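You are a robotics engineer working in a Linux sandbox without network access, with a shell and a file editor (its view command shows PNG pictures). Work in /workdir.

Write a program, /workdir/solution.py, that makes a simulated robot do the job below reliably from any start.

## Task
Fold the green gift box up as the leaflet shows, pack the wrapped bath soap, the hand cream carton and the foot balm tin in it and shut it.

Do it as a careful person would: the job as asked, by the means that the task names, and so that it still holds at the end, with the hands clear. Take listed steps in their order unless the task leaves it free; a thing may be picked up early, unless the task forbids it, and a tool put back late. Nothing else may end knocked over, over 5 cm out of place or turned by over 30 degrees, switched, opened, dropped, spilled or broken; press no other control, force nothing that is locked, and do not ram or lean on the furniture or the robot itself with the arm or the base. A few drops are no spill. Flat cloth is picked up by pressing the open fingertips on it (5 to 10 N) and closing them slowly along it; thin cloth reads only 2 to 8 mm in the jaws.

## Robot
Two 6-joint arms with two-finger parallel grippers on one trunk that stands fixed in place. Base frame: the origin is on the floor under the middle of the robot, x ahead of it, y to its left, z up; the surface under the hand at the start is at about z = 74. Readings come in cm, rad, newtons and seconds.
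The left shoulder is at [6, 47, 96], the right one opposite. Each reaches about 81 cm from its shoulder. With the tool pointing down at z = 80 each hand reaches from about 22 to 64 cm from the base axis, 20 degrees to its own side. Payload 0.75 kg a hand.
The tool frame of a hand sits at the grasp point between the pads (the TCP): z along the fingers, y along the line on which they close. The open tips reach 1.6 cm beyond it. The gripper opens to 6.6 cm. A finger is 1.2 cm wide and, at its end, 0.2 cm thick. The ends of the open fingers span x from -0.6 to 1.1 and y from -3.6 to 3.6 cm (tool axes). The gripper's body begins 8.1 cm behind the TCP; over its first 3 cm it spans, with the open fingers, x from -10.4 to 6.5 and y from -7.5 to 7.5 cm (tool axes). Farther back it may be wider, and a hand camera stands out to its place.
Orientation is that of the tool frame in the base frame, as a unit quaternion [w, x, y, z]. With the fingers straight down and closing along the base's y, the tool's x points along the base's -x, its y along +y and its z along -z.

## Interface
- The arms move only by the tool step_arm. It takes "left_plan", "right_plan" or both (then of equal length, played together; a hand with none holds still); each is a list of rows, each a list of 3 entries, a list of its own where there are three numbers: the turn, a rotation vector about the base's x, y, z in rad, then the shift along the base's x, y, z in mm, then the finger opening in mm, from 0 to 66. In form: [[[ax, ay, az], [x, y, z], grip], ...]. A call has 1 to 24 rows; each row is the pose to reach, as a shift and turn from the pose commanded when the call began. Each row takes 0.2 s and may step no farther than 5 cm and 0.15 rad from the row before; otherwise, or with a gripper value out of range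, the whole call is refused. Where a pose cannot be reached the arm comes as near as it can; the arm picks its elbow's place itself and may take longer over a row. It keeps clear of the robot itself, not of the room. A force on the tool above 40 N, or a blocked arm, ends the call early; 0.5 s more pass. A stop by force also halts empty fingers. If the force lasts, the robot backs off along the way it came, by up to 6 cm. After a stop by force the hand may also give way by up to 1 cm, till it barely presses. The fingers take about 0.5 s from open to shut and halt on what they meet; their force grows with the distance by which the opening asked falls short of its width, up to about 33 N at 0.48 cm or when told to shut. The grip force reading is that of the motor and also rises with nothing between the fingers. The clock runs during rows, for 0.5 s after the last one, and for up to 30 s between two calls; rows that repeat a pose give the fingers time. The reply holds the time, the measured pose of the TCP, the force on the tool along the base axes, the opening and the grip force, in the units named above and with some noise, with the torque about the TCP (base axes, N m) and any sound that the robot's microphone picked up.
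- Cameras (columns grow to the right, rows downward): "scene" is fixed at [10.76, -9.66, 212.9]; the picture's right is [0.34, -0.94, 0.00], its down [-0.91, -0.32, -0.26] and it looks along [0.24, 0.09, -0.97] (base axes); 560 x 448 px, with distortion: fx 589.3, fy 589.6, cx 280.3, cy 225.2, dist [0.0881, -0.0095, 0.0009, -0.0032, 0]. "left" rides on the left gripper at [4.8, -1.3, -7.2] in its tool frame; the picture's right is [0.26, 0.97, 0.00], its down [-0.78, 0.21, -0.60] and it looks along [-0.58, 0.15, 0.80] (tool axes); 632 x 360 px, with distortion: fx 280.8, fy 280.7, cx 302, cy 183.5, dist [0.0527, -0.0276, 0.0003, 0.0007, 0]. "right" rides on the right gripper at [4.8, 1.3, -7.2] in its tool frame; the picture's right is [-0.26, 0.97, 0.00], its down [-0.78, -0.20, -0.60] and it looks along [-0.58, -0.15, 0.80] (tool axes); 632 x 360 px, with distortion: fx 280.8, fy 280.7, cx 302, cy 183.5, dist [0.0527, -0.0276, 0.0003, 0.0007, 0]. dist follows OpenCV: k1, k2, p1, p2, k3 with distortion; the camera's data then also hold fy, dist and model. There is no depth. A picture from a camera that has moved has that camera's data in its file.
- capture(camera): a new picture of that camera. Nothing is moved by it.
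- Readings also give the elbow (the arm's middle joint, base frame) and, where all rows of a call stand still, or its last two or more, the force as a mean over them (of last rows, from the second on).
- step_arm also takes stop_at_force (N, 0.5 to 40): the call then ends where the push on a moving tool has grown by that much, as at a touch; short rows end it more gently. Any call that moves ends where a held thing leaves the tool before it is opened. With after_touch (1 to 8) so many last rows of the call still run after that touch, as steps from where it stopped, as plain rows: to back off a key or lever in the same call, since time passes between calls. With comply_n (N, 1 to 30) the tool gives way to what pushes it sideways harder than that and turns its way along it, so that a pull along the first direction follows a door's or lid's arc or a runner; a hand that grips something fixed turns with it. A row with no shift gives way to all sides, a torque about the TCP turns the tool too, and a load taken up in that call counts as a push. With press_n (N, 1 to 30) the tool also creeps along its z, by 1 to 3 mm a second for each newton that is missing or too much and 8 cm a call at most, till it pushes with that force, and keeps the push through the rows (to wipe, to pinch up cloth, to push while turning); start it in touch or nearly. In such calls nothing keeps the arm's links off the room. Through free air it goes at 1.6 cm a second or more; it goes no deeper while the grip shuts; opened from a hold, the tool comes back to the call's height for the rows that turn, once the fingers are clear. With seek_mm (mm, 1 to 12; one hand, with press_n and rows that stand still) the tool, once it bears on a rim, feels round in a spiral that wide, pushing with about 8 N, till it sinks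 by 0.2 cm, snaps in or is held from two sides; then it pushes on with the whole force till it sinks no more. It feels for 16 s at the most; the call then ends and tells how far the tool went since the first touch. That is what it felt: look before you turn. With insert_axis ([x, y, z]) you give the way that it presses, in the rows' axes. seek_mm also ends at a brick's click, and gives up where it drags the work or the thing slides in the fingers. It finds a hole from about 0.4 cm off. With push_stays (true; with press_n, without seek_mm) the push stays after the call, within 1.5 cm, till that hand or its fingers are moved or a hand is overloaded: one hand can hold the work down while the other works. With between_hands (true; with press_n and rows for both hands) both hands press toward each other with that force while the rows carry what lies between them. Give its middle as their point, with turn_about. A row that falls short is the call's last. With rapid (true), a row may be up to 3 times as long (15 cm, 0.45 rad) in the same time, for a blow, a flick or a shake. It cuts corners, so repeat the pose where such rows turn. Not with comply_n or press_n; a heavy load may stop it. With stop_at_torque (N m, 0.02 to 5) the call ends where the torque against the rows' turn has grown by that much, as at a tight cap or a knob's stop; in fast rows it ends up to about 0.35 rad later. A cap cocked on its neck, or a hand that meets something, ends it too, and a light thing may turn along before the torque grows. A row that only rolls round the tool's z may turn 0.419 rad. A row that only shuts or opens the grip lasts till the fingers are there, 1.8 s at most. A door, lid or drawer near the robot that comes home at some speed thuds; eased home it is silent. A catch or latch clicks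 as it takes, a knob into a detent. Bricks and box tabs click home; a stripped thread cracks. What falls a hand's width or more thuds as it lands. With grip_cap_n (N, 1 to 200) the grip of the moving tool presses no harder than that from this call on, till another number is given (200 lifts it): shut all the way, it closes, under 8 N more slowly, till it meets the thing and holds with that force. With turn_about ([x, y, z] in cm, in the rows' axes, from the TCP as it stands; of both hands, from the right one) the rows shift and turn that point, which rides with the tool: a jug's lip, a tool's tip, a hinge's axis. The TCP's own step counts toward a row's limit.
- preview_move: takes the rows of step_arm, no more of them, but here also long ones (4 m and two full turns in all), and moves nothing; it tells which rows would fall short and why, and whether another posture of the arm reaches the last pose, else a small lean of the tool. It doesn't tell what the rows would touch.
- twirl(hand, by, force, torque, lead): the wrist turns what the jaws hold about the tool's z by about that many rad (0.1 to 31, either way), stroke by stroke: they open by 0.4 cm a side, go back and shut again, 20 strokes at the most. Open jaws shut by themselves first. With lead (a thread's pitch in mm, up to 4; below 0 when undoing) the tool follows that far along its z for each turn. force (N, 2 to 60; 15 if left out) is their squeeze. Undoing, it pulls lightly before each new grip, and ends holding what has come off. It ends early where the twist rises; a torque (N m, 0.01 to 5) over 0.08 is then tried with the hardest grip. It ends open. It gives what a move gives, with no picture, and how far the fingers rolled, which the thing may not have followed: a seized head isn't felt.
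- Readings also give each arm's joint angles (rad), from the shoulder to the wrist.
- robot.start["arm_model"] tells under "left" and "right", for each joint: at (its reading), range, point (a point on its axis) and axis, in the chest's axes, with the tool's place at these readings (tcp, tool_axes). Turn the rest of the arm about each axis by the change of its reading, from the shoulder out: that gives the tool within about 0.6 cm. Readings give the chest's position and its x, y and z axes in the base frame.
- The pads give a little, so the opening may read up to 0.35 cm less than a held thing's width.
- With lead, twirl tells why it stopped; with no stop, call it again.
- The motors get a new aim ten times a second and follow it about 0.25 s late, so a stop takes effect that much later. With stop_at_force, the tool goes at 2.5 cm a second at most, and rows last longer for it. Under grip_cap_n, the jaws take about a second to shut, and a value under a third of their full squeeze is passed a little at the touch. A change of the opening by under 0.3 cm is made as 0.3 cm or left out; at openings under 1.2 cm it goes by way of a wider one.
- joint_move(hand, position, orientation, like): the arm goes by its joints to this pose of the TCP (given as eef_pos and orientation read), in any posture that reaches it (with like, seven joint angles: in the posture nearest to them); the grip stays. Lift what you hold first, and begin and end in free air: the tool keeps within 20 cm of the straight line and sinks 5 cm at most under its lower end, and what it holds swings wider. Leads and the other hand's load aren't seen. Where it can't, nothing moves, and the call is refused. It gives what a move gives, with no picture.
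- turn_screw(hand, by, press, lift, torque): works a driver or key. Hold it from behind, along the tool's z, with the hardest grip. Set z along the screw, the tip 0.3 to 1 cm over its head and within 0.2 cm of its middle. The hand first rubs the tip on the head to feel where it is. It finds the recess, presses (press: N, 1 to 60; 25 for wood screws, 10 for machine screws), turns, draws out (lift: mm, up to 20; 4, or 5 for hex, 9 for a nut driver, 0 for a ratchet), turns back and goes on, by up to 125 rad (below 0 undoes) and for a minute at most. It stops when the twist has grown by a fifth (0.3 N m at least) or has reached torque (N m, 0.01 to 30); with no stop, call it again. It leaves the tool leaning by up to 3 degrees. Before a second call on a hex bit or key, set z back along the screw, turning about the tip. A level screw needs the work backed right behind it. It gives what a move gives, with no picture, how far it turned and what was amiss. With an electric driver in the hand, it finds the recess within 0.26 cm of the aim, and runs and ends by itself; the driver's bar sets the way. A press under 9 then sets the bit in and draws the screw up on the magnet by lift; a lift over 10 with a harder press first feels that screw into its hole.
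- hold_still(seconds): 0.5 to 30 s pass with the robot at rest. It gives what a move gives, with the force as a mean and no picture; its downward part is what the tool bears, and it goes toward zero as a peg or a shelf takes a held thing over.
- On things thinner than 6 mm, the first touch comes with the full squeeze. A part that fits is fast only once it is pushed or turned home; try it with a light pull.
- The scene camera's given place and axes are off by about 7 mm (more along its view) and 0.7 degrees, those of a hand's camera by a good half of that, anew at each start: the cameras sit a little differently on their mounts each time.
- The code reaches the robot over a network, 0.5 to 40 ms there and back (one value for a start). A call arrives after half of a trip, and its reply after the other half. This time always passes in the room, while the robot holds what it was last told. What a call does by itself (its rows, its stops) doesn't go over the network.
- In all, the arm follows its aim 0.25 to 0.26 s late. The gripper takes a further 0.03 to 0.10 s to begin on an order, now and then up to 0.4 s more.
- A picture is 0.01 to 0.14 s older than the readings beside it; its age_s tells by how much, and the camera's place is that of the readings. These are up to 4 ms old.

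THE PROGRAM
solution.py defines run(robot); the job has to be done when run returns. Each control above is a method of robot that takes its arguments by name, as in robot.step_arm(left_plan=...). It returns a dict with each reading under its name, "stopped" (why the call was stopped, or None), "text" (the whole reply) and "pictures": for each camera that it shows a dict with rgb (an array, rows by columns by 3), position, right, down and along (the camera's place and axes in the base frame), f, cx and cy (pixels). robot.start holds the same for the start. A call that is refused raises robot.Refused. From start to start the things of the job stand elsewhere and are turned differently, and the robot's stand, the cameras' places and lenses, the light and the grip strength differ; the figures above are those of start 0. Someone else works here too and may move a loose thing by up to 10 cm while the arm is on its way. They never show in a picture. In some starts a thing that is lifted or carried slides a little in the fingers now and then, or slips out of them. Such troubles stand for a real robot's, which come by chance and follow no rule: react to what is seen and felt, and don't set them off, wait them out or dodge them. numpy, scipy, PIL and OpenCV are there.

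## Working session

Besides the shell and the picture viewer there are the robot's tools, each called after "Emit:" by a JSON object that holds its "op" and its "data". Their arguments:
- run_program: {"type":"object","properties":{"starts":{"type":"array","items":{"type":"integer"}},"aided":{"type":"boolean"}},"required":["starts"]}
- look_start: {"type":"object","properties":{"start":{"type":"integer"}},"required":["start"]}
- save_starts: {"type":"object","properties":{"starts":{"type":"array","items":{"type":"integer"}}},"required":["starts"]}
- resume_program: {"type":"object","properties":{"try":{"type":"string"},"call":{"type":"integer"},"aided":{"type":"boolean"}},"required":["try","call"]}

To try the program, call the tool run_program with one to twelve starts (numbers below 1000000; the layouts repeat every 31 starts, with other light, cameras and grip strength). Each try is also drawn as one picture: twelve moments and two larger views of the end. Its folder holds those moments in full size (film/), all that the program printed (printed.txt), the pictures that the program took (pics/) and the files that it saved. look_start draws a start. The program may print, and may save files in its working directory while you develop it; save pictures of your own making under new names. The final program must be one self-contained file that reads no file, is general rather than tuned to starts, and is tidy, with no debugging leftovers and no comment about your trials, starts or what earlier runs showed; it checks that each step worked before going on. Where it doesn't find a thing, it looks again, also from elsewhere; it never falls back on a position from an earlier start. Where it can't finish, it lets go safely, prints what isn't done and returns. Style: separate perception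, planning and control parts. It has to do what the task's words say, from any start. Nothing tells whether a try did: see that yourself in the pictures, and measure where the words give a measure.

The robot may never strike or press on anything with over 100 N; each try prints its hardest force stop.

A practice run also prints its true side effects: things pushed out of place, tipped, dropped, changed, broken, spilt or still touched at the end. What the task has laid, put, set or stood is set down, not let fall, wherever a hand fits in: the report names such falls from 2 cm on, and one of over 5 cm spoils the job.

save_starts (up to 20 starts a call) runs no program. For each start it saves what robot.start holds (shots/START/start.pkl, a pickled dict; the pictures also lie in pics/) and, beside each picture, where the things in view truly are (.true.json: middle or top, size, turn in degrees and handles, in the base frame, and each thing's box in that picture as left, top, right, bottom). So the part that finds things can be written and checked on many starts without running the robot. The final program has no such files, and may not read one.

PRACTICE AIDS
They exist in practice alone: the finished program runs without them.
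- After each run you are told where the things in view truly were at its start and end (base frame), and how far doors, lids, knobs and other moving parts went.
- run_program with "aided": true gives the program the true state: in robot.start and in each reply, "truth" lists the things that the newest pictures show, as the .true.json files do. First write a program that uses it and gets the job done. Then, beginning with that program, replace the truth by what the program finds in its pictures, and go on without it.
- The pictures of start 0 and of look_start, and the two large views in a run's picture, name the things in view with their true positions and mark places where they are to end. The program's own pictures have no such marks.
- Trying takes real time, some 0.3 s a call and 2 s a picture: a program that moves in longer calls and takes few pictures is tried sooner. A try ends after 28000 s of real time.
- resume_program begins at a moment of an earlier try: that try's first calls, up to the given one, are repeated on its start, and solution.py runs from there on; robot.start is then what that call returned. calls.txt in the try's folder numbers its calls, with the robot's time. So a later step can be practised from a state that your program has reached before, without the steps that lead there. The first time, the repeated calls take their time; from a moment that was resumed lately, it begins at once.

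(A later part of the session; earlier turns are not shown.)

View /workdir/runs/004_start0/film.png

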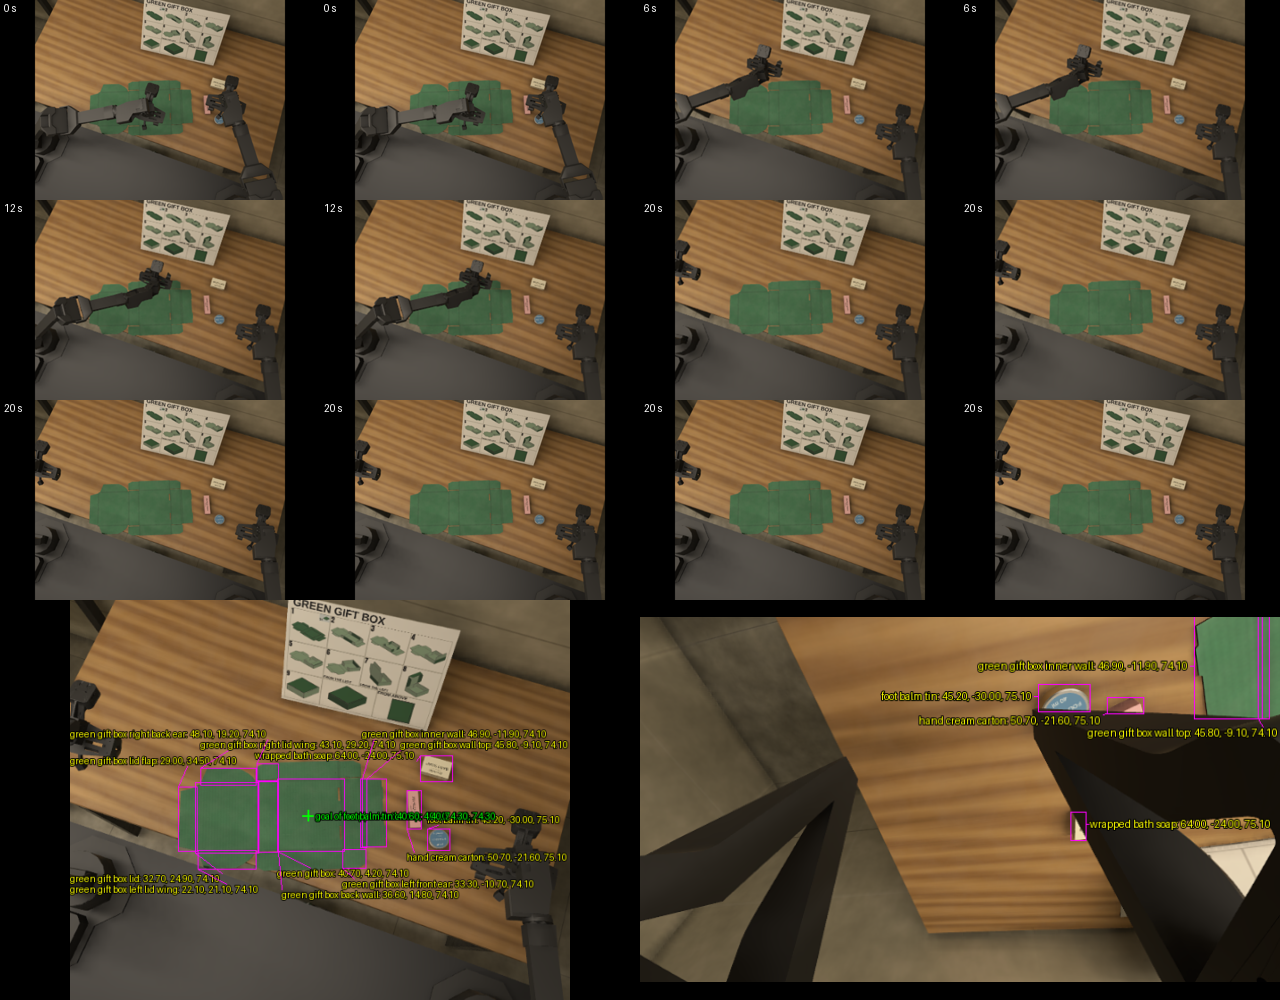

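```bash
cd /workdir; python3 -c "
import cv2,numpy as np
L=[cv2.imread(f'runs/004_start0/pics/{n}_left.png')[::-1,::-1] for n in ['003','006','008','010','013','017']]
cv2.imwrite('tmp/v.png',cv2.resize(np.vstack([np.hstack(L[i:i+2]) for i in (0,2,4)]),None,fx=1.5,fy=1.5,interpolation=cv2.INTER_CUBIC))
"
```

```text
(no output)
```

View /workdir/tmp/v.png

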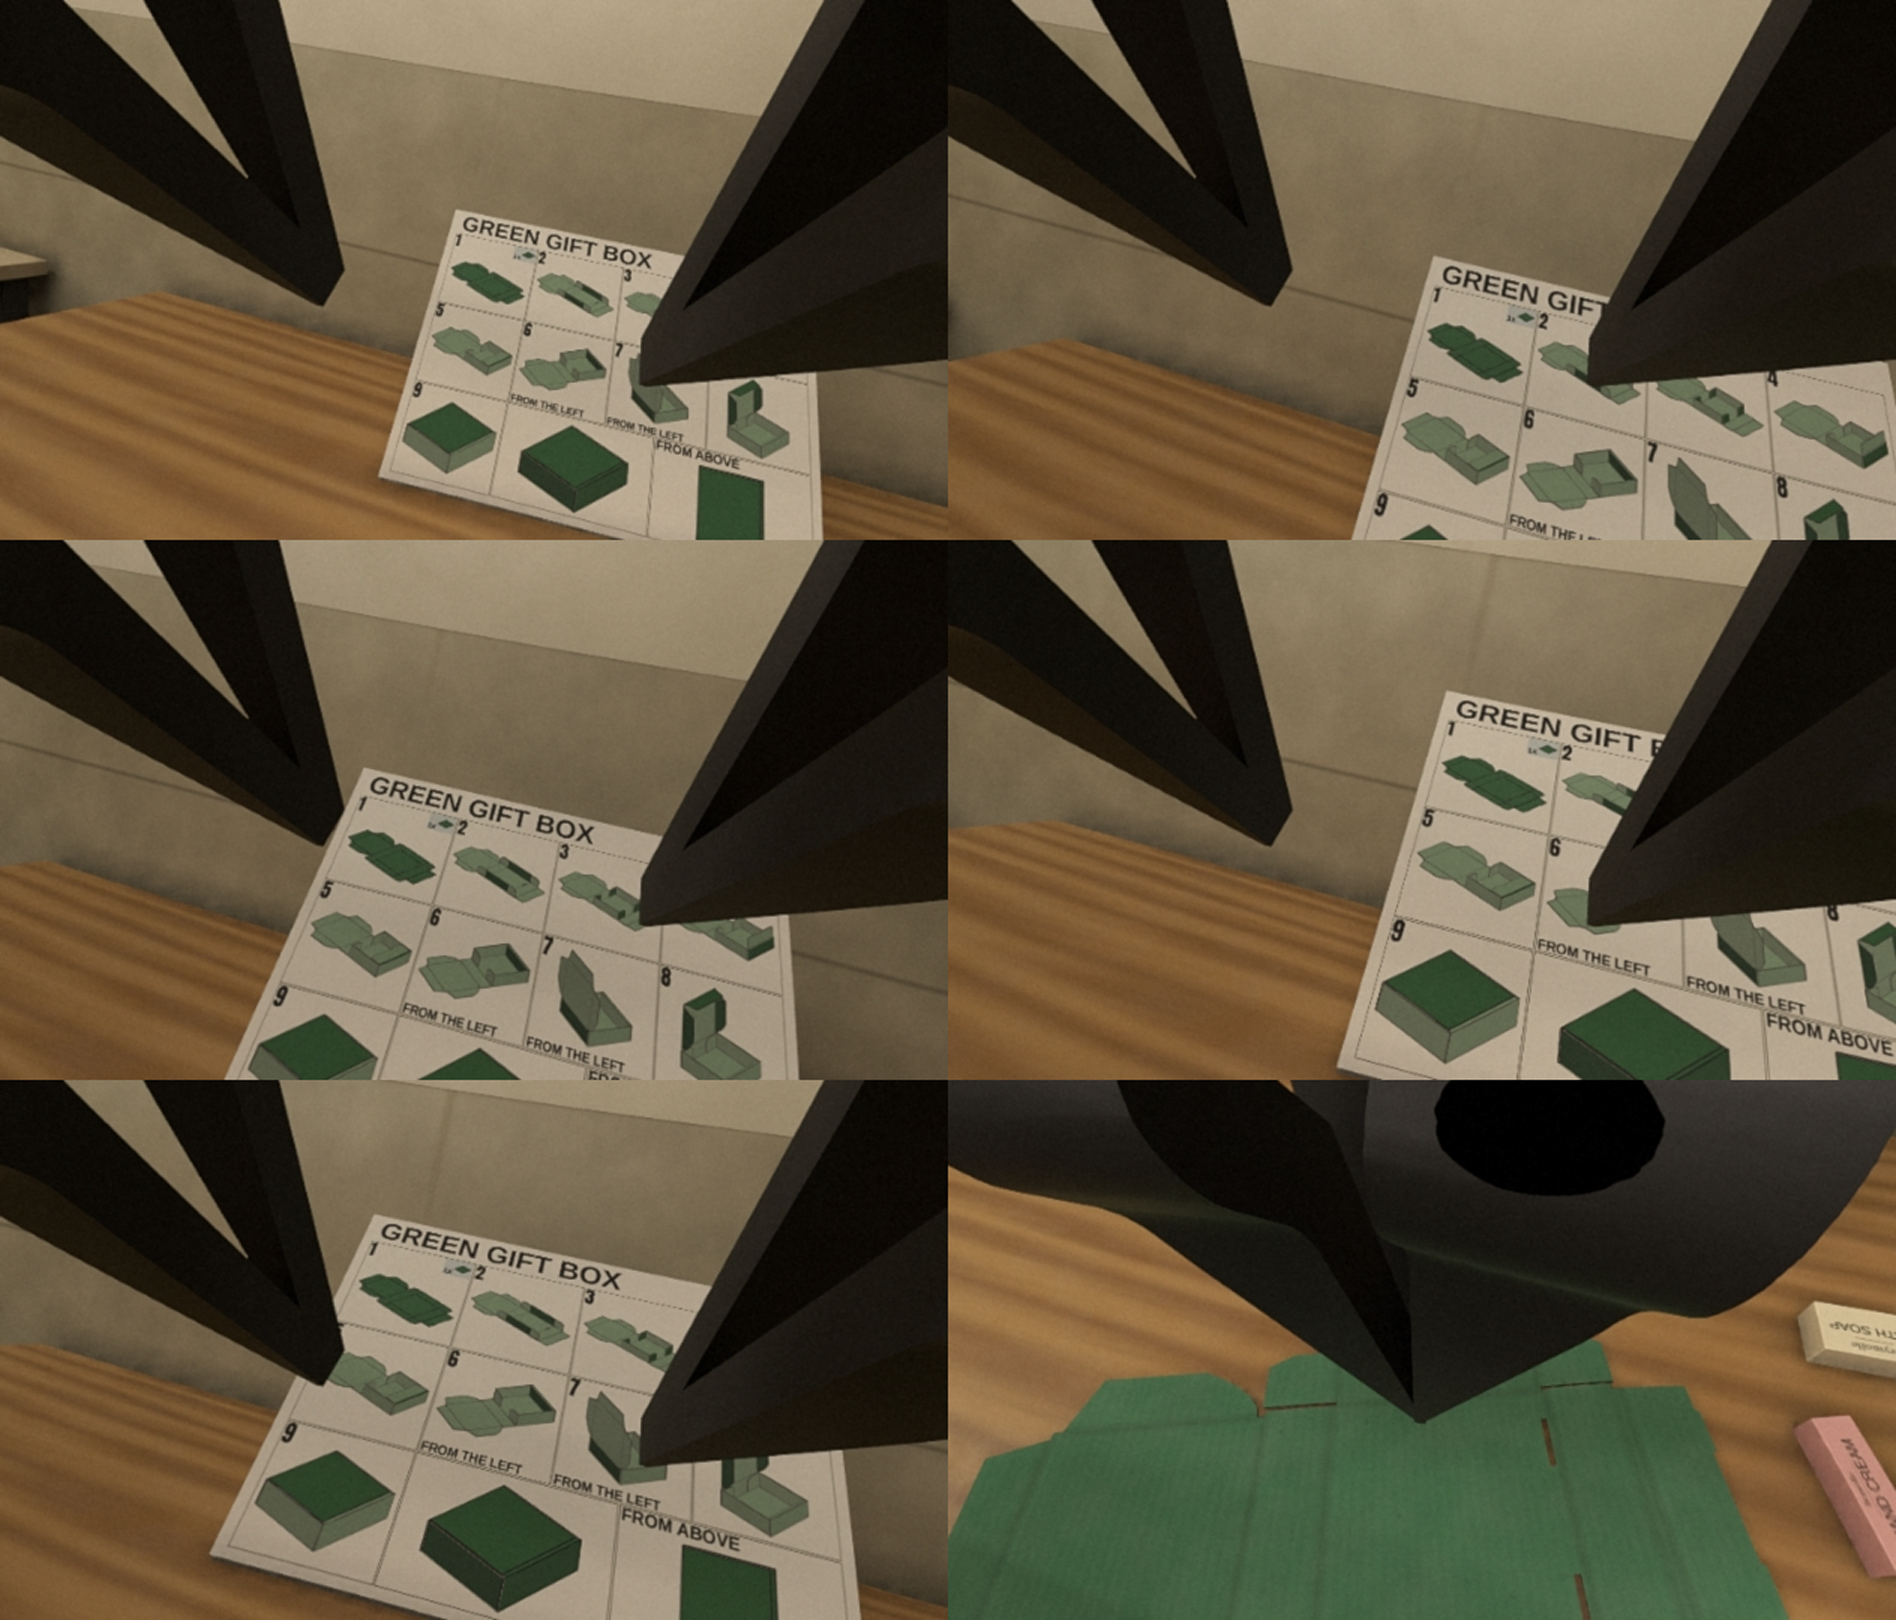

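```bash
mkdir -p /workdir/dev; cd /workdir; cat > dev/lib.py <<'E'
import numpy as np, cv2, pickle, os, json
from scipy.spatial.transform import Rotation as Rot
np.set_printoptions(precision=2,suppress=True,linewidth=200)
H=('left','right')
def Rq(q): return Rot.from_quat([q[1],q[2],q[3],q[0]]).as_matrix()
def qR(R):
    q=Rot.from_matrix(R).as_quat(); return [float(q[3]),float(q[0]),float(q[1]),float(q[2])]
def rot(ax,deg): return Rot.from_euler(ax,deg,degrees=True).as_matrix()
def rv(R): return Rot.from_matrix(R).as_rotvec()
def Rv(w): return Rot.from_rotvec(w).as_matrix()
def unit(v): v=np.array(v,float); return v/np.linalg.norm(v)
DOWN=np.diag([-1.,1,-1])
def frame(z,y):
    z=unit(z); y=np.array(y,float); y=unit(y-z*(y@z)); return np.c_[np.cross(y,z),y,z]
SH={'left':np.array([6,47,96.]),'right':np.array([6,-47,96.])}
L1=np.hypot(30,6); L2=30.; L3=20.; OFF=np.arctan2(6,30)
LO=np.array([-3.054,-1.815,0.035,-3.054,-1.8326,-3.054]); HI=np.array([3.054,1.2217,3.1067,3.054,2.199,3.054])
def Rx(a): c,s=np.cos(a),np.sin(a); return np.array([[1,0,0],[0,c,-s],[0,s,c]])
def Ry(a): c,s=np.cos(a),np.sin(a); return np.array([[c,0,s],[0,1,0],[-s,0,c]])
def Rz(a): c,s=np.cos(a),np.sin(a); return np.array([[c,-s,0],[s,c,0],[0,0,1]])
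def fk(h,q,full=False):
    m=-1 if h=='left' else 1
    R=Rz(m*q[0]); e=SH[h]+R@Ry(q[1]+OFF)@[0,0,L1]
    Rf=R@Ry(q[1]+q[2]); w=e+Rf@[0,0,L2]
    Rt=Rf@Rz(m*q[3])@Ry(q[4])@Rz(m*q[5])
    p=w+Rt[:,2]*L3
    return (p,Rt,e,w) if full else (p,Rt)
def ik(h,p,R,flip=False):
    m=-1 if h=='left' else 1
    w=np.array(p)-R[:,2]*L3-SH[h]; d=np.linalg.norm(w)
    if d>L1+L2-1e-6: return None
    a=np.arctan2(w[1],w[0]); t=np.arctan2(np.hypot(w[0],w[1]),w[2])
    u=t-np.arccos((L1*L1+d*d-L2*L2)/(2*L1*d)); f=t+np.arccos((L2*L2+d*d-L1*L1)/(2*L2*d))
    M=(Rz(a)@Ry(f)).T@R
    b=np.arccos(np.clip(M[2,2],-1,1)); s=-1 if flip else 1
    return np.array([m*a,u-OFF,f-u+OFF,m*np.arctan2(s*M[1,2],s*M[0,2]),s*b,m*np.arctan2(s*M[2,1],-s*M[2,0])])
def margin(h,p,R):
    q=ik(h,p,R)
    if q is None: return -1
    return min((q-LO).min(),(HI-q).min(),q[2]-OFF-0.15)
def q6(r,h): return np.delete(np.array(r[h+'_joint angles']),2)
def proj(c,P):
    P=np.atleast_2d(P)-c['position']; X=np.c_[P@c['right'],P@c['down'],P@c['along']]
    x=X[:,0]/X[:,2]; y=X[:,1]/X[:,2]; k1,k2,p1,p2,k3=c['dist']; r2=x*x+y*y; k=1+k1*r2+k2*r2*r2+k3*r2**3
    return np.c_[c['cx']+c['f']*(x*k+2*p1*x*y+p2*(r2+2*x*x)),c['cy']+c['fy']*(y*k+p1*(r2+2*y*y)+2*p2*x*y)]
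class A:
    def __init__(s,robot,resume=None):
        s.r=robot; s.last=robot.start; s.n=0; s.log=[]
        s.p={h:np.array(s.last[h+'_eef_pos'],float) for h in H}
        s.R={h:Rq(s.last[h+'_orientation']) for h in H}
        s.g={'left':66,'right':66}; s.truth={}; s.states={}
        if resume:
            st=pickle.load(open(f'/workdir/runs/{resume[0]}/states.pkl','rb'))
            s.p,s.R,s.g,s.truth,s.last=st[resume[1]]; s.n=resume[1]; s.states={k:v for k,v in st.items() if k<=s.n}
        else: s.note(robot.start,0)
    def note(s,r,inc=1):
        s.n+=inc
        for t in r.get('truth',[]): s.truth[t['name'].replace('green gift box ','')]=t
        s.states[s.n]=pickle.loads(pickle.dumps((s.p,s.R,s.g,s.truth,{k:v for k,v in s.last.items() if k!='pictures'})))
    def save(s):
        pickle.dump(s.states,open('states.pkl','wb')); pickle.dump(s.log,open('log.pkl','wb'))
    def pos(s,h): return np.array(s.last[h+'_eef_pos'])
    def ori(s,h): return Rq(s.last[h+'_orientation'])
    def path(s,plans,v=3.0,w=0.14,hold=0,quiet=False,**kw):
        """plans: hand -> list of (p,R,g); equal length"""
        rows={h:[] for h in plans}; cur={h:(s.p[h],s.R[h],s.g[h]) for h in plans}
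        for k in range(len(next(iter(plans.values())))):
            nx={}
            for h in plans:
                p,R,g=plans[h][k]; nx[h]=(cur[h][0] if p is None else np.array(p,float),cur[h][1] if R is None else R,cur[h][2] if g is None else g)
            n=int(max(max(np.linalg.norm(nx[h][0]-cur[h][0])/v,np.linalg.norm(rv(nx[h][1]@cur[h][1].T))/w) for h in plans)-1e-9)+1
            for h in plans:
                a,b=cur[h],nx[h]; ww=rv(b[1]@a[1].T)
                for i in range(1,n+1): rows[h].append((a[0]+(b[0]-a[0])*i/n,Rv(ww*i/n)@a[1],b[2]))
            cur=nx
        for h in plans:
            rows[h]+=[rows[h][-1]]*hold
            mm=min(margin(h,r[0],r[1]) for r in rows[h])
            if mm<0: print('!! IK margin',h,mm)
        N=len(next(iter(rows.values())))
        for i in range(0,N,24):
            arg={h+'_plan':[[[float(x) for x in rv(R@s.R[h].T)],[float(x) for x in (p-s.p[h])*10],float(g)] for p,R,g in rows[h][i:i+24]] for h in plans}
            s.last=s.r.step_arm(**arg,**kw)
            for h in plans: s.p[h],s.R[h],s.g[h]=rows[h][i:i+24][-1]
            extra=[l for l in s.last['text'].split('\n') if not l.startswith(('t:','left_','right_','chest','left joints','right joints'))]
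            if s.last['stopped']:
                for h in plans: s.p[h]=s.pos(h); s.R[h]=s.ori(h)
            s.note(s.last)
            if not quiet or extra:
                for h in plans: print(f"#{s.n} {h[0]} cmd{s.p[h]} d{s.pos(h)-s.p[h]} r{np.degrees(rv(s.ori(h)@s.R[h].T)).round(1)} F{s.last[h+'_wrist_force']} g{s.last[h+'_finger_gap']}",s.last['stopped'] or '',extra or '')
            if s.last['stopped']: break
        return s.last
    def go(s,h,p=None,R=None,g=None,**kw): return s.path({h:[(p,R,g)]},**kw)
    def cap(s,cam,tag=''):
        r=s.r.capture(camera=cam); s.note(r); pic=r['pictures'][cam]
        s.log.append(dict(tag=tag,n=s.n,cam=cam,pic=pic,last={k:v for k,v in s.last.items() if k not in('pictures','truth')},cmd=(dict(s.p),dict(s.R)),truth=dict(s.truth)))
        return pic
    def angles(s):
        return {k:t['now'] for k,t in s.truth.items() if 'now' in t and abs(t['now'])>0.5}
E
cat > tmp/a.py <<'E'
import sys; sys.path.insert(0,'/workdir/dev')
from lib import *
for i in range(4):
    s=pickle.load(open(f'shots/{i}/start.pkl','rb'))
    for h in H:
        q=q6(s,h); p,R=fk(h,q); print(p-s[h+'_eef_pos'],np.degrees(rv(R@Rq(s[h+'_orientation']).T)),ik(h,p,R)-q)
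print(fk('left',[0.904, 0.696,1.164, -0.883, 0.873, 1.339]), Rq([0.419, 0.008, 0.908, -0.003]))
E
python3 tmp/a.py
cat > solution.py <<'E'
import sys; sys.path.insert(0,'/workdir/dev')
from lib import *
def run(robot):
    a=A(robot)
    a.go('right',[35,-40,102],DOWN)
    # leaflet close-ups
    for p in [(48,36,98),(48,26,98),(48,16,98),(47,16,90),(47,26,90),(47,36,90)]:
        a.go('left',p,rot('y',-70)@DOWN); a.cap('left')
    a.go('left',(36,30,98),DOWN)
    for p in [(36,52,92),(36,38,92),(36,24,92),(36,10,92),(46,10,92),(46,24,92),(46,38,92),(46,52,92)]:
        a.go('left',np.array(p)-[2,0,0],rot('y',15)@DOWN); a.cap('left','blank')
    a.save()
E
```

```text
[-0.02 -0.07 -0.07] [0.04 0.06 0.03] [-0. -0.  0. -0. -0. -0.]
[ 0.02  0.01 -0.05] [-0.13  0.13  0.11] [ 0.  0. -0.  0.  0.  0.]
[ 0.03 -0.03 -0.01] [0.02 0.01 0.06] [ 0.  0. -0.  0.  0.  0.]
[-0.   -0.01 -0.08] [0.04 0.25 0.06] [ 0.  0. -0.  0.  0.  0.]
[ 0.02 -0.   -0.07] [-0.01  0.05 -0.04] [ 0. -0.  0. -0. -0.  0.]
[-0.    0.07 -0.01] [0.08 0.07 0.11] [ 0. -0.  0.  0.  0.  0.]
[ 0.03 -0.03 -0.04] [ 0.06 -0.02 -0.06] [ 0. -0.  0.  0. -0.  0.]
[ 0.08 -0.02 -0.05] [-0.04  0.07 -0.06] [ 0.  0. -0. -0.  0.  0.]
(array([53.73,  5.5 , 93.63]), array([[-0.65,  0.01,  0.76],
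       [ 0.01,  1.  , -0.01],
       [-0.76,  0.  , -0.65]])) [[-0.65  0.02  0.76]
 [ 0.01  1.   -0.01]
 [-0.76  0.   -0.65]]
```

Emit:
{"op": "run_program", "data": {"starts": [8], "aided": true}}

```text
start 8: the program ran to its end; ended at 27 s after 30 calls; force stops 0; side effects: none; picture: runs/005_start8/film.png
truly, at the start (base frame, cm): green gift box middle [31.1, 22.9, 74.1], turned 2.0 degrees; wrapped bath soap middle [57.0, -13.3, 75.1], turned 51.0 degrees; green gift box inside top [31.1, 23.1, 74.3], turned 2.0 degrees; hand cream carton middle [27.3, -12.6, 75.1], turned 58.0 degrees; foot balm tin middle [37.2, 0.1, 75.1], turned -174.0 degrees; green gift box inner wall middle [31.7, 5.7, 74.1], turned to -0.0 degrees (shut 90.0, open 0.0); green gift box wall top middle [31.6, 8.6, 74.1], turned to -0.0 degrees (shut 90.0, open 0.0); green gift box front wall middle [31.5, 11.6, 74.1], turned to -0.0 degrees (shut 90.0, open 0.0); green gift box right front ear middle [43.7, 12.1, 74.1], turned to -0.0 degrees (shut 90.0, open 0.0); green gift box left front ear middle [19.2, 11.2, 74.1], turned to -0.0 degrees (shut 90.0, open 0.0); green gift box left side middle [18.8, 22.5, 74.1], turned to 0.0 degrees (shut 90.0, open 0.0); green gift box right side middle [43.4, 23.3, 74.1], turned to 0.0 degrees (shut 90.0, open 0.0); green gift box back wall middle [30.7, 34.2, 74.1], turned to -0.0 degrees (shut 90.0, open 0.0); green gift box left back ear middle [18.4, 33.7, 74.1], turned to 0.0 degrees (shut 90.0, open 0.0); green gift box right back ear middle [43.0, 34.6, 74.1], turned to 0.0 degrees (shut 90.0, open 0.0); leaflet middle [62.9, 27.7, 87.3], turned -91.0 degrees
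truly, at the end (base frame, cm): green gift box middle [31.1, 22.9, 74.1], turned 2.0 degrees; wrapped bath soap middle [57.0, -13.3, 75.1], turned 51.0 degrees; green gift box inside top [31.1, 23.1, 74.3], turned 2.0 degrees; hand cream carton middle [27.3, -12.6, 75.1], turned 58.0 degrees; foot balm tin middle [37.2, 0.1, 75.1], turned -174.0 degrees; green gift box right lid wing middle [41.6, 45.7, 74.1], turned to 0.0 degrees (shut 90.0, open 0.0); green gift box lid flap middle [30.0, 55.4, 74.1], turned to 0.0 degrees (shut 90.0, open 0.0); green gift box lid middle [30.3, 45.0, 74.1], turned to 0.0 degrees (shut 90.0, open 0.0); green gift box right back ear middle [43.0, 34.6, 74.1], turned to 0.0 degrees (shut 90.0, open 0.0); green gift box back wall middle [30.7, 34.2, 74.1], turned to -0.0 degrees (shut 90.0, open 0.0); green gift box left lid wing middle [19.0, 45.0, 74.1], turned to 0.0 degrees (shut 90.0, open 0.0); leaflet middle [62.9, 27.7, 87.3], turned -91.0 degrees; green gift box right side middle [43.4, 23.3, 74.1], turned to 0.0 degrees (shut 90.0, open 0.0); green gift box left back ear middle [18.4, 33.7, 74.1], turned to 0.0 degrees (shut 90.0, open 0.0); green gift box left side middle [18.8, 22.5, 74.1], turned to 0.0 degrees (shut 90.0, open 0.0); green gift box right front ear middle [43.7, 12.1, 74.1], turned to -0.0 degrees (shut 90.0, open 0.0)
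truly, parts that move: green gift box inner wall turns from 90 (shut) to 0 (open) degrees: -0 at the start, -0 to -0 on the way, -0 at the end; green gift box wall top turns from 90 (shut) to 0 (open) degrees: -0 at the start, -0 to -0 on the way, -0 at the end; green gift box front wall turns from 90 (shut) to 0 (open) degrees: -0 at the start, -0 to -0 on the way, -0 at the end; green gift box right front ear turns from 90 (shut) to 0 (open) degrees: -0 at the start, -0 to -0 on the way, -0 at the end; green gift box left front ear turns from 90 (shut) to 0 (open) degrees: -0 at the start, -0 to -0 on the way, -0 at the end; green gift box left side turns from 90 (shut) to 0 (open) degrees: 0 at the start, 0 to 0 on the way, 0 at the end; green gift box right side turns from 90 (shut) to 0 (open) degrees: 0 at the start, 0 to 0 on the way, 0 at the end; green gift box back wall turns from 90 (shut) to 0 (open) degrees: -0 at the start, -0 to -0 on the way, -0 at the end
#1 r cmd[ 35. -40. 102.] d[0.04 0.1  0.72] r[1.1 0.  0. ] F[5.2, 1.6, 0.9] g6.6  
#2 l cmd[48. 36. 98.] d[-0.15 -0.1   0.47] r[-0.7  0.2 -0.8] F[0.9, 0.5, 0.7] g6.6  
#4 l cmd[48. 26. 98.] d[-0.21  0.52  0.04] r[ 0.1  0.4 -1.1] F[-1.2, 3.3, 0.1] g6.6  
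#6 l cmd[48. 16. 98.] d[-0.24  0.45 -0.11] r[ 0.3  0.4 -1. ] F[-1.7, 3.9, 1.5] g6.6  
#8 l cmd[47. 16. 90.] d[0.15 0.3  0.2 ] r[-0.   0.1 -0.7] F[0.6, 0.1, 1.0] g6.6  
#10 l cmd[47. 26. 90.] d[-0.26 -0.08 -0.37] r[ 0.6  0.5 -1. ] F[2.6, -2.0, -2.2] g6.6  
#12 l cmd[47. 36. 90.] d[-0.1   0.06 -0.09] r[ 0.2  0.5 -0.9] F[1.9, -2.8, -3.6] g6.6  
#14 l cmd[36. 30. 98.] d[-0.59  0.14  0.13] r[-0.3 -0.1 -0.3] F[-3.2, 1.9, -0.5] g6.6  
#15 l cmd[34. 52. 92.] d[-0.35 -0.34  0.42] r[-1.1 -0.4  0.3] F[0.0, 0.0, 0.9] g6.6  
#17 l cmd[34. 38. 92.] d[-0.35  0.26  0.27] r[-0.7  0.2  0.1] F[-2.8, 1.2, -0.1] g6.6  
#19 l cmd[34. 24. 92.] d[-0.2   0.41  0.17] r[-0.2 -0.1  0. ] F[-3.3, 2.3, -0.2] g6.6  
#21 l cmd[34. 10. 92.] d[-0.31  0.46 -0.15] r[ 0.1 -0.1 -0. ] F[-4.1, 3.8, -1.3] g6.6  
#23 l cmd[44. 10. 92.] d[-0.35  0.01 -0.3 ] r[0.1 0.3 0.5] F[-6.5, 4.8, -0.8] g6.6  
#25 l cmd[44. 24. 92.] d[-0.2  -0.24 -0.6 ] r[0.  1.  0.3] F[5.3, -3.2, -0.9] g6.6  
#27 l cmd[44. 38. 92.] d[-0.15 -0.13 -0.44] r[-0.6  0.9  0.4] F[5.0, -0.8, -0.4] g6.6  
#29 l cmd[44. 52. 92.] d[-0.37 -0.41 -0.38] r[-1.1  0.9  0.4] F[1.9, -0.5, -0.5] g6.6
```

```bash
cd /workdir; cat > dev/view.py <<'E'
import sys,pickle,cv2,numpy as np,glob
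def load(run):
    d=sorted(glob.glob(f'/workdir/runs/{int(run):03d}_*'))[0]; return pickle.load(open(d+'/log.pkl','rb'))
def montage(ims,cols,scale=1,out='/workdir/tmp/v.png'):
    h=max(i.shape[0] for i in ims); w=max(i.shape[1] for i in ims)
    ims=[cv2.copyMakeBorder(i,0,h-i.shape[0],0,w-i.shape[1],cv2.BORDER_CONSTANT) for i in ims]
    while len(ims)%cols: ims.append(np.zeros_like(ims[0]))
    m=np.vstack([np.hstack(ims[i:i+cols]) for i in range(0,len(ims),cols)])
    if scale!=1: m=cv2.resize(m,None,fx=scale,fy=scale,interpolation=cv2.INTER_AREA if scale<1 else cv2.INTER_CUBIC)
    cv2.imwrite(out,m)
def bright(im,g=0.7): return (255*(im/255.)**g).astype(np.uint8)
if __name__=='__main__':
    L=load(sys.argv[1]); sel=eval(sys.argv[2]) if len(sys.argv)>2 else None
    cols=int(sys.argv[3]) if len(sys.argv)>3 else 3; sc=float(sys.argv[4]) if len(sys.argv)>4 else 1
    ims=[]
    for i,e in enumerate(L):
        if sel is not None and i not in sel: continue
        im=e['pic']['rgb'][:,:,::-1]
        if e['cam']!='scene': im=im[::-1,::-1]
        im=bright(im.copy()); cv2.putText(im,f"{i} #{e['n']} {e['cam']} {e['tag']}",(4,18),0,0.6,(0,255,255),2); ims.append(im)
    montage(ims,cols,sc)
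E
python3 dev/view.py 5 "range(6)" 2 1.3
```

```text
(no output)
```

View /workdir/tmp/v.png

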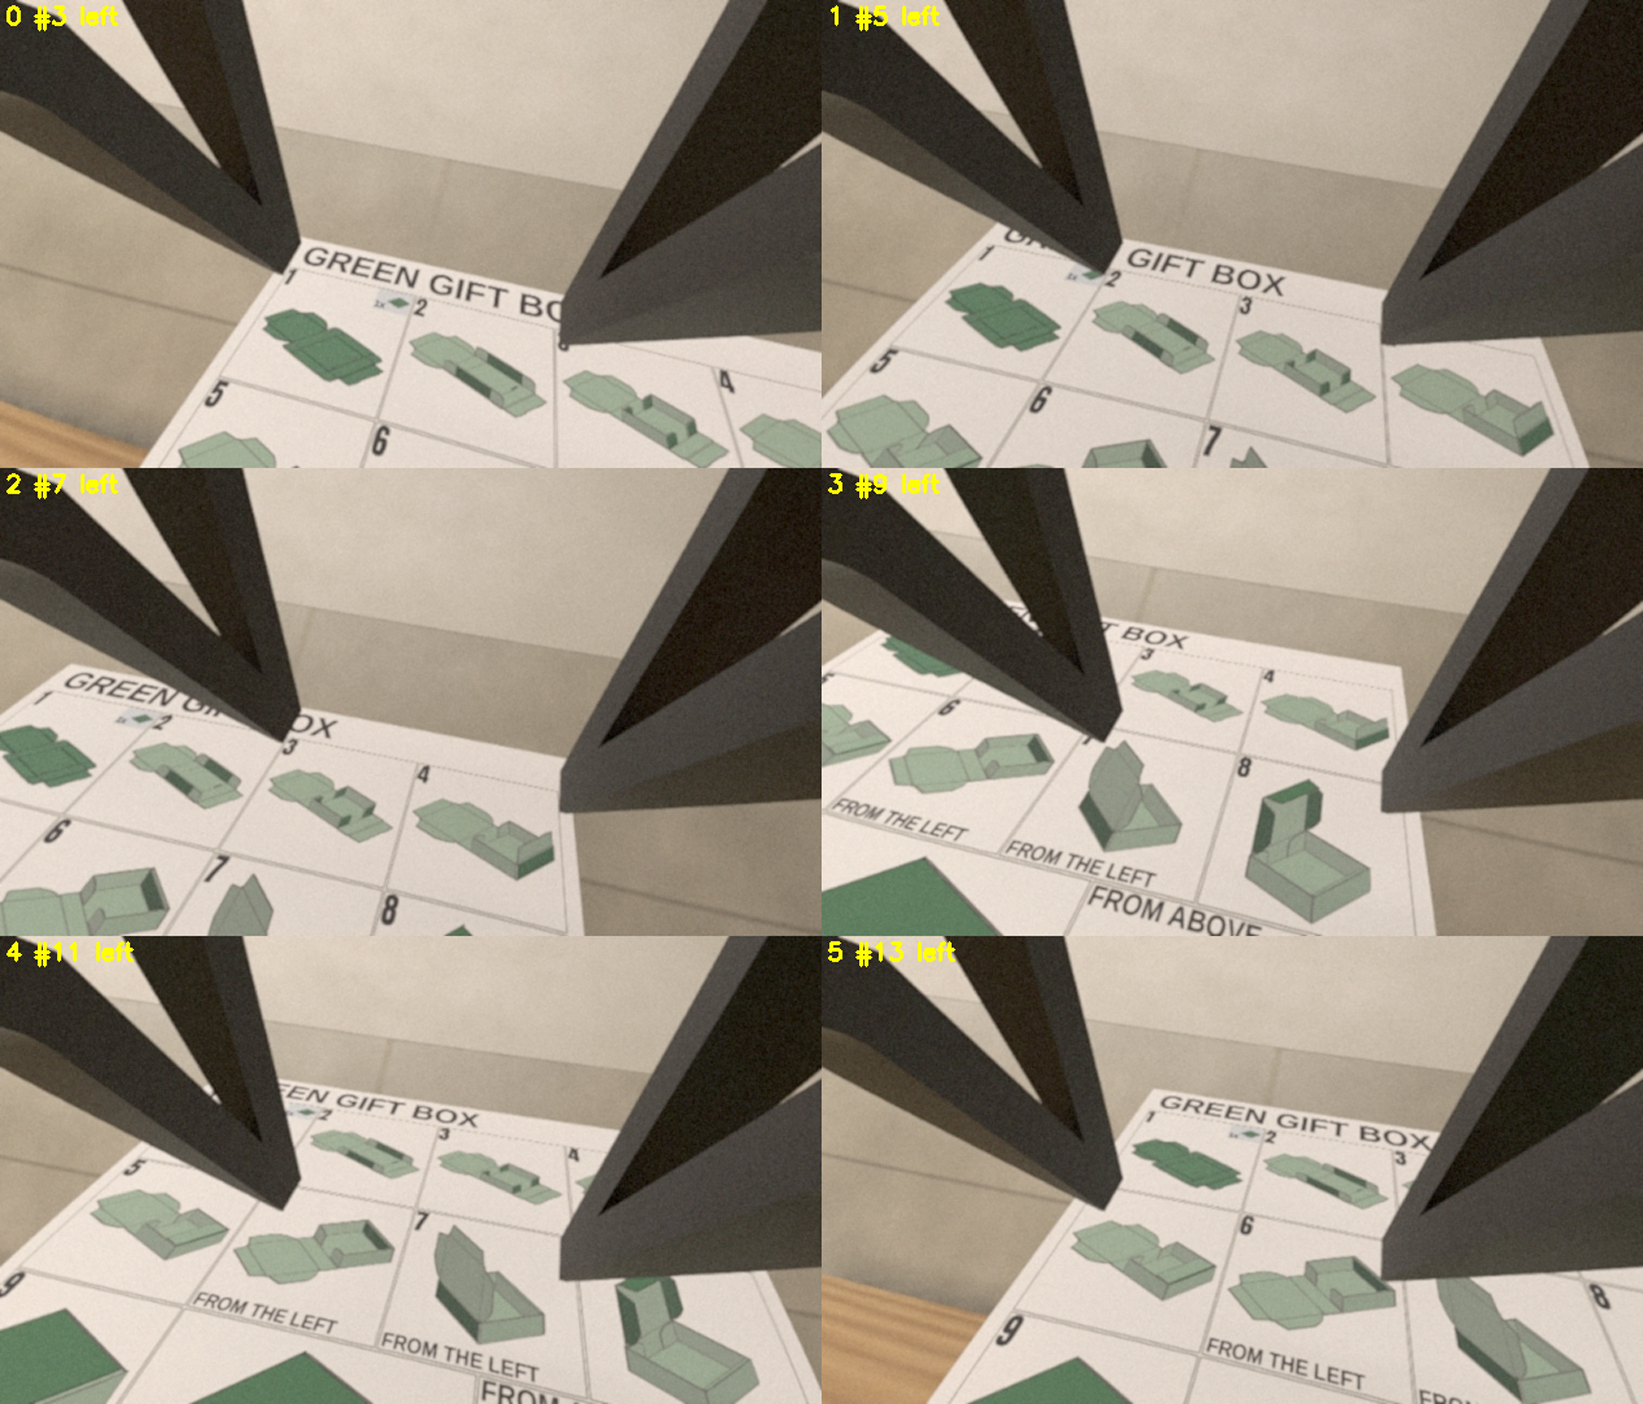

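```bash
cd /workdir; python3 dev/view.py 5 "range(6,14)" 3 1
```

```text
(no output)
```

View /workdir/tmp/v.png

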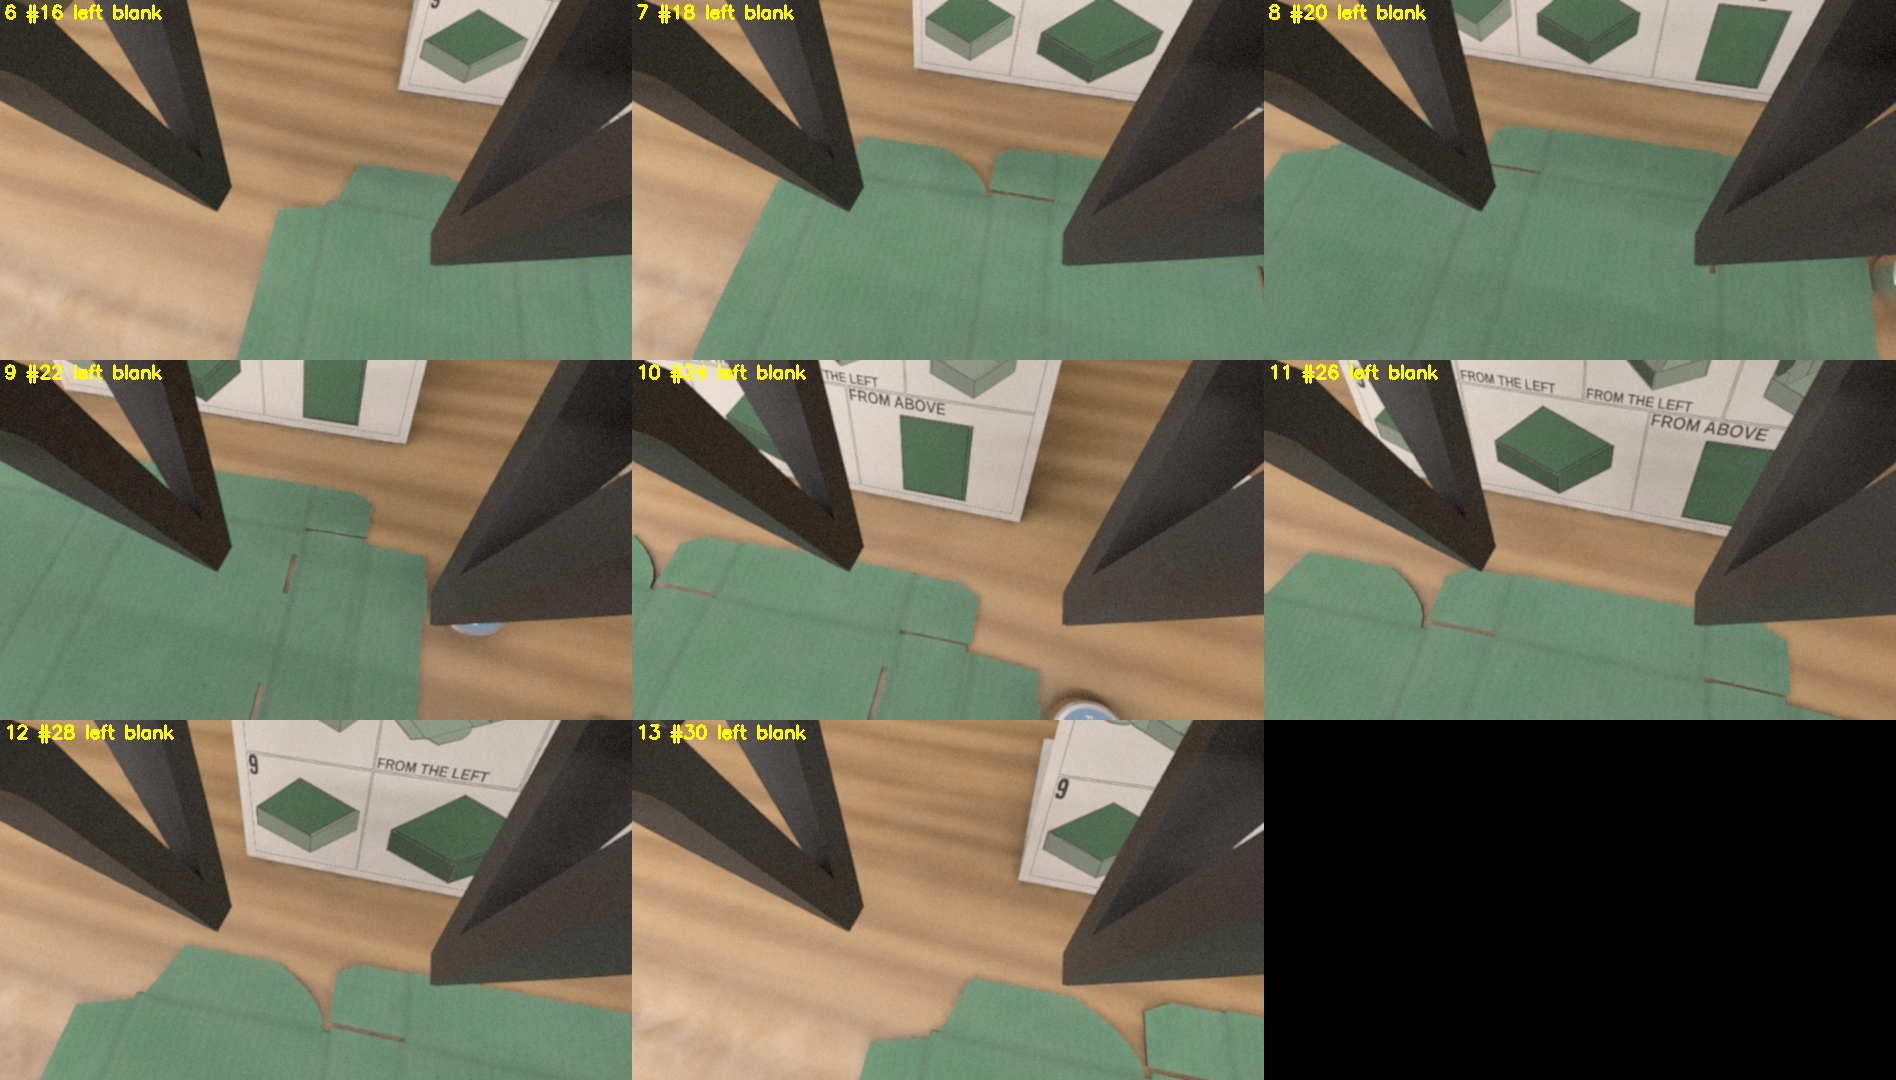

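```bash
cd /workdir; cat >> dev/lib.py <<'E'
def boxpose(T):
    """true pose of a flat blank from a truth dict"""
    b=T['green gift box']; c=np.array(b['centre'],float); a=np.radians(b['yaw'])
    ref={'left side':(-9.65,0),'right side':(9.65,0),'front wall':(0,-8.65),'back wall':(0,8.65)}
    return c,a
def rectify(pic,c,a,ext=(-18,18,-24,38),s=20,z=74.25):
    xs=np.arange(ext[0],ext[1],1/s); ys=np.arange(ext[2],ext[3],1/s)
    X,Y=np.meshgrid(xs[::-1],ys[::-1],indexing='ij')
    P=np.c_[X.ravel(),Y.ravel(),0*X.ravel()]@Rz(a).T+[c[0],c[1],z]
    uv=proj(pic,P).astype(np.float32).reshape(*X.shape,2)
    d=(P-pic['position']); bad=((d@pic['along'])/np.linalg.norm(d,axis=1)<0.55).reshape(X.shape); uv[bad]=-10
    return cv2.remap(pic['rgb'],uv[...,0],uv[...,1],cv2.INTER_CUBIC)
E
cat > tmp/a.py <<'E'
import sys; sys.path.insert(0,'/workdir/dev')
from lib import *; from view import *
L=load(5); ims=[]
for i in [7,9,11,12]:
    e=L[i]; c,a=boxpose(e['truth']); s=16; ext=(-4,18,-24,38)
    im=bright(rectify(e['pic'],c,a,ext,s)[:,:,::-1].copy())
    for x in [9.65,14.95,0]: cv2.line(im,(0,int((ext[1]-x)*s)),(im.shape[1],int((ext[1]-x)*s)),(0,0,255),1)
    for y in [8.65,-8.65,13.96,-13.96,30.28,-19.88,34.8]: cv2.line(im,(int((ext[3]-y)*s),0),(int((ext[3]-y)*s),im.shape[0]),(0,0,255),1)
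    ims.append(im)
montage(ims,2)
E
python3 tmp/a.py
```

```text
(no output)
```

View /workdir/tmp/v.png

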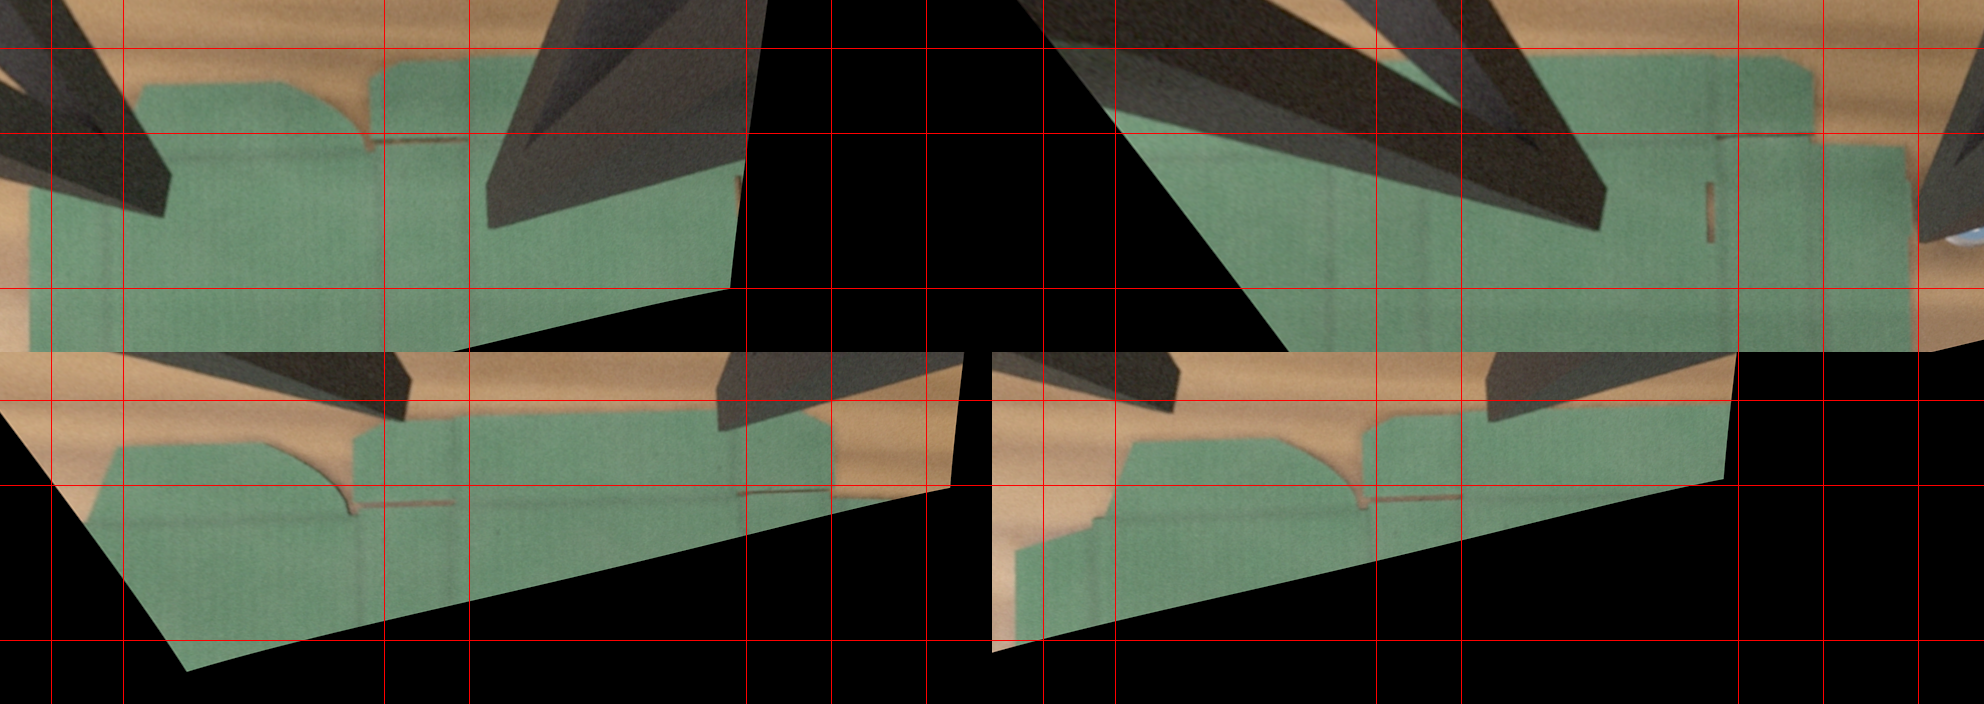

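```bash
cd /workdir; cat > solution.py <<'E'
import sys; sys.path.insert(0,'/workdir/dev')
from lib import *
def run(robot):
    a=A(robot)
    a.go('right',[30,-30,100],DOWN)
    a.go('right',[30,-14,92],rot('z',75)@rot('y',-62)@DOWN)
    a.go('left',(34,4,83),DOWN)
    for yaw,g in [(75,66),(75,0),(-15,0),(-15,66),(-105,30),(-60,0)]:
        a.go('left',None,rot('z',yaw)@DOWN,g,hold=4); a.cap('right',f'{yaw} {g}')
    a.go('right',[30,-30,100],DOWN)
    a.go('left',(45,18,100),rot('y',-60)@DOWN,66)
    for g in [66,50,34,18,0]:
        a.go('left',g=g,hold=4); a.cap('left',f'g{g}')
    # stiffness on the card
    a.go('left',(34,6,85),rot('z',0)@DOWN,0)
    a.go('left',(34,6,78),hold=2); a.cap('left','78')
    for z in np.arange(77,73.4,-0.5):
        a.go('left',(34,6,z),hold=2); a.cap('left',f'{z}')
    for z in [74.5,75.5,76.5,78]:
        a.go('left',(34,6,z),hold=2)
    a.save()
E
```

```text
(no output)
```

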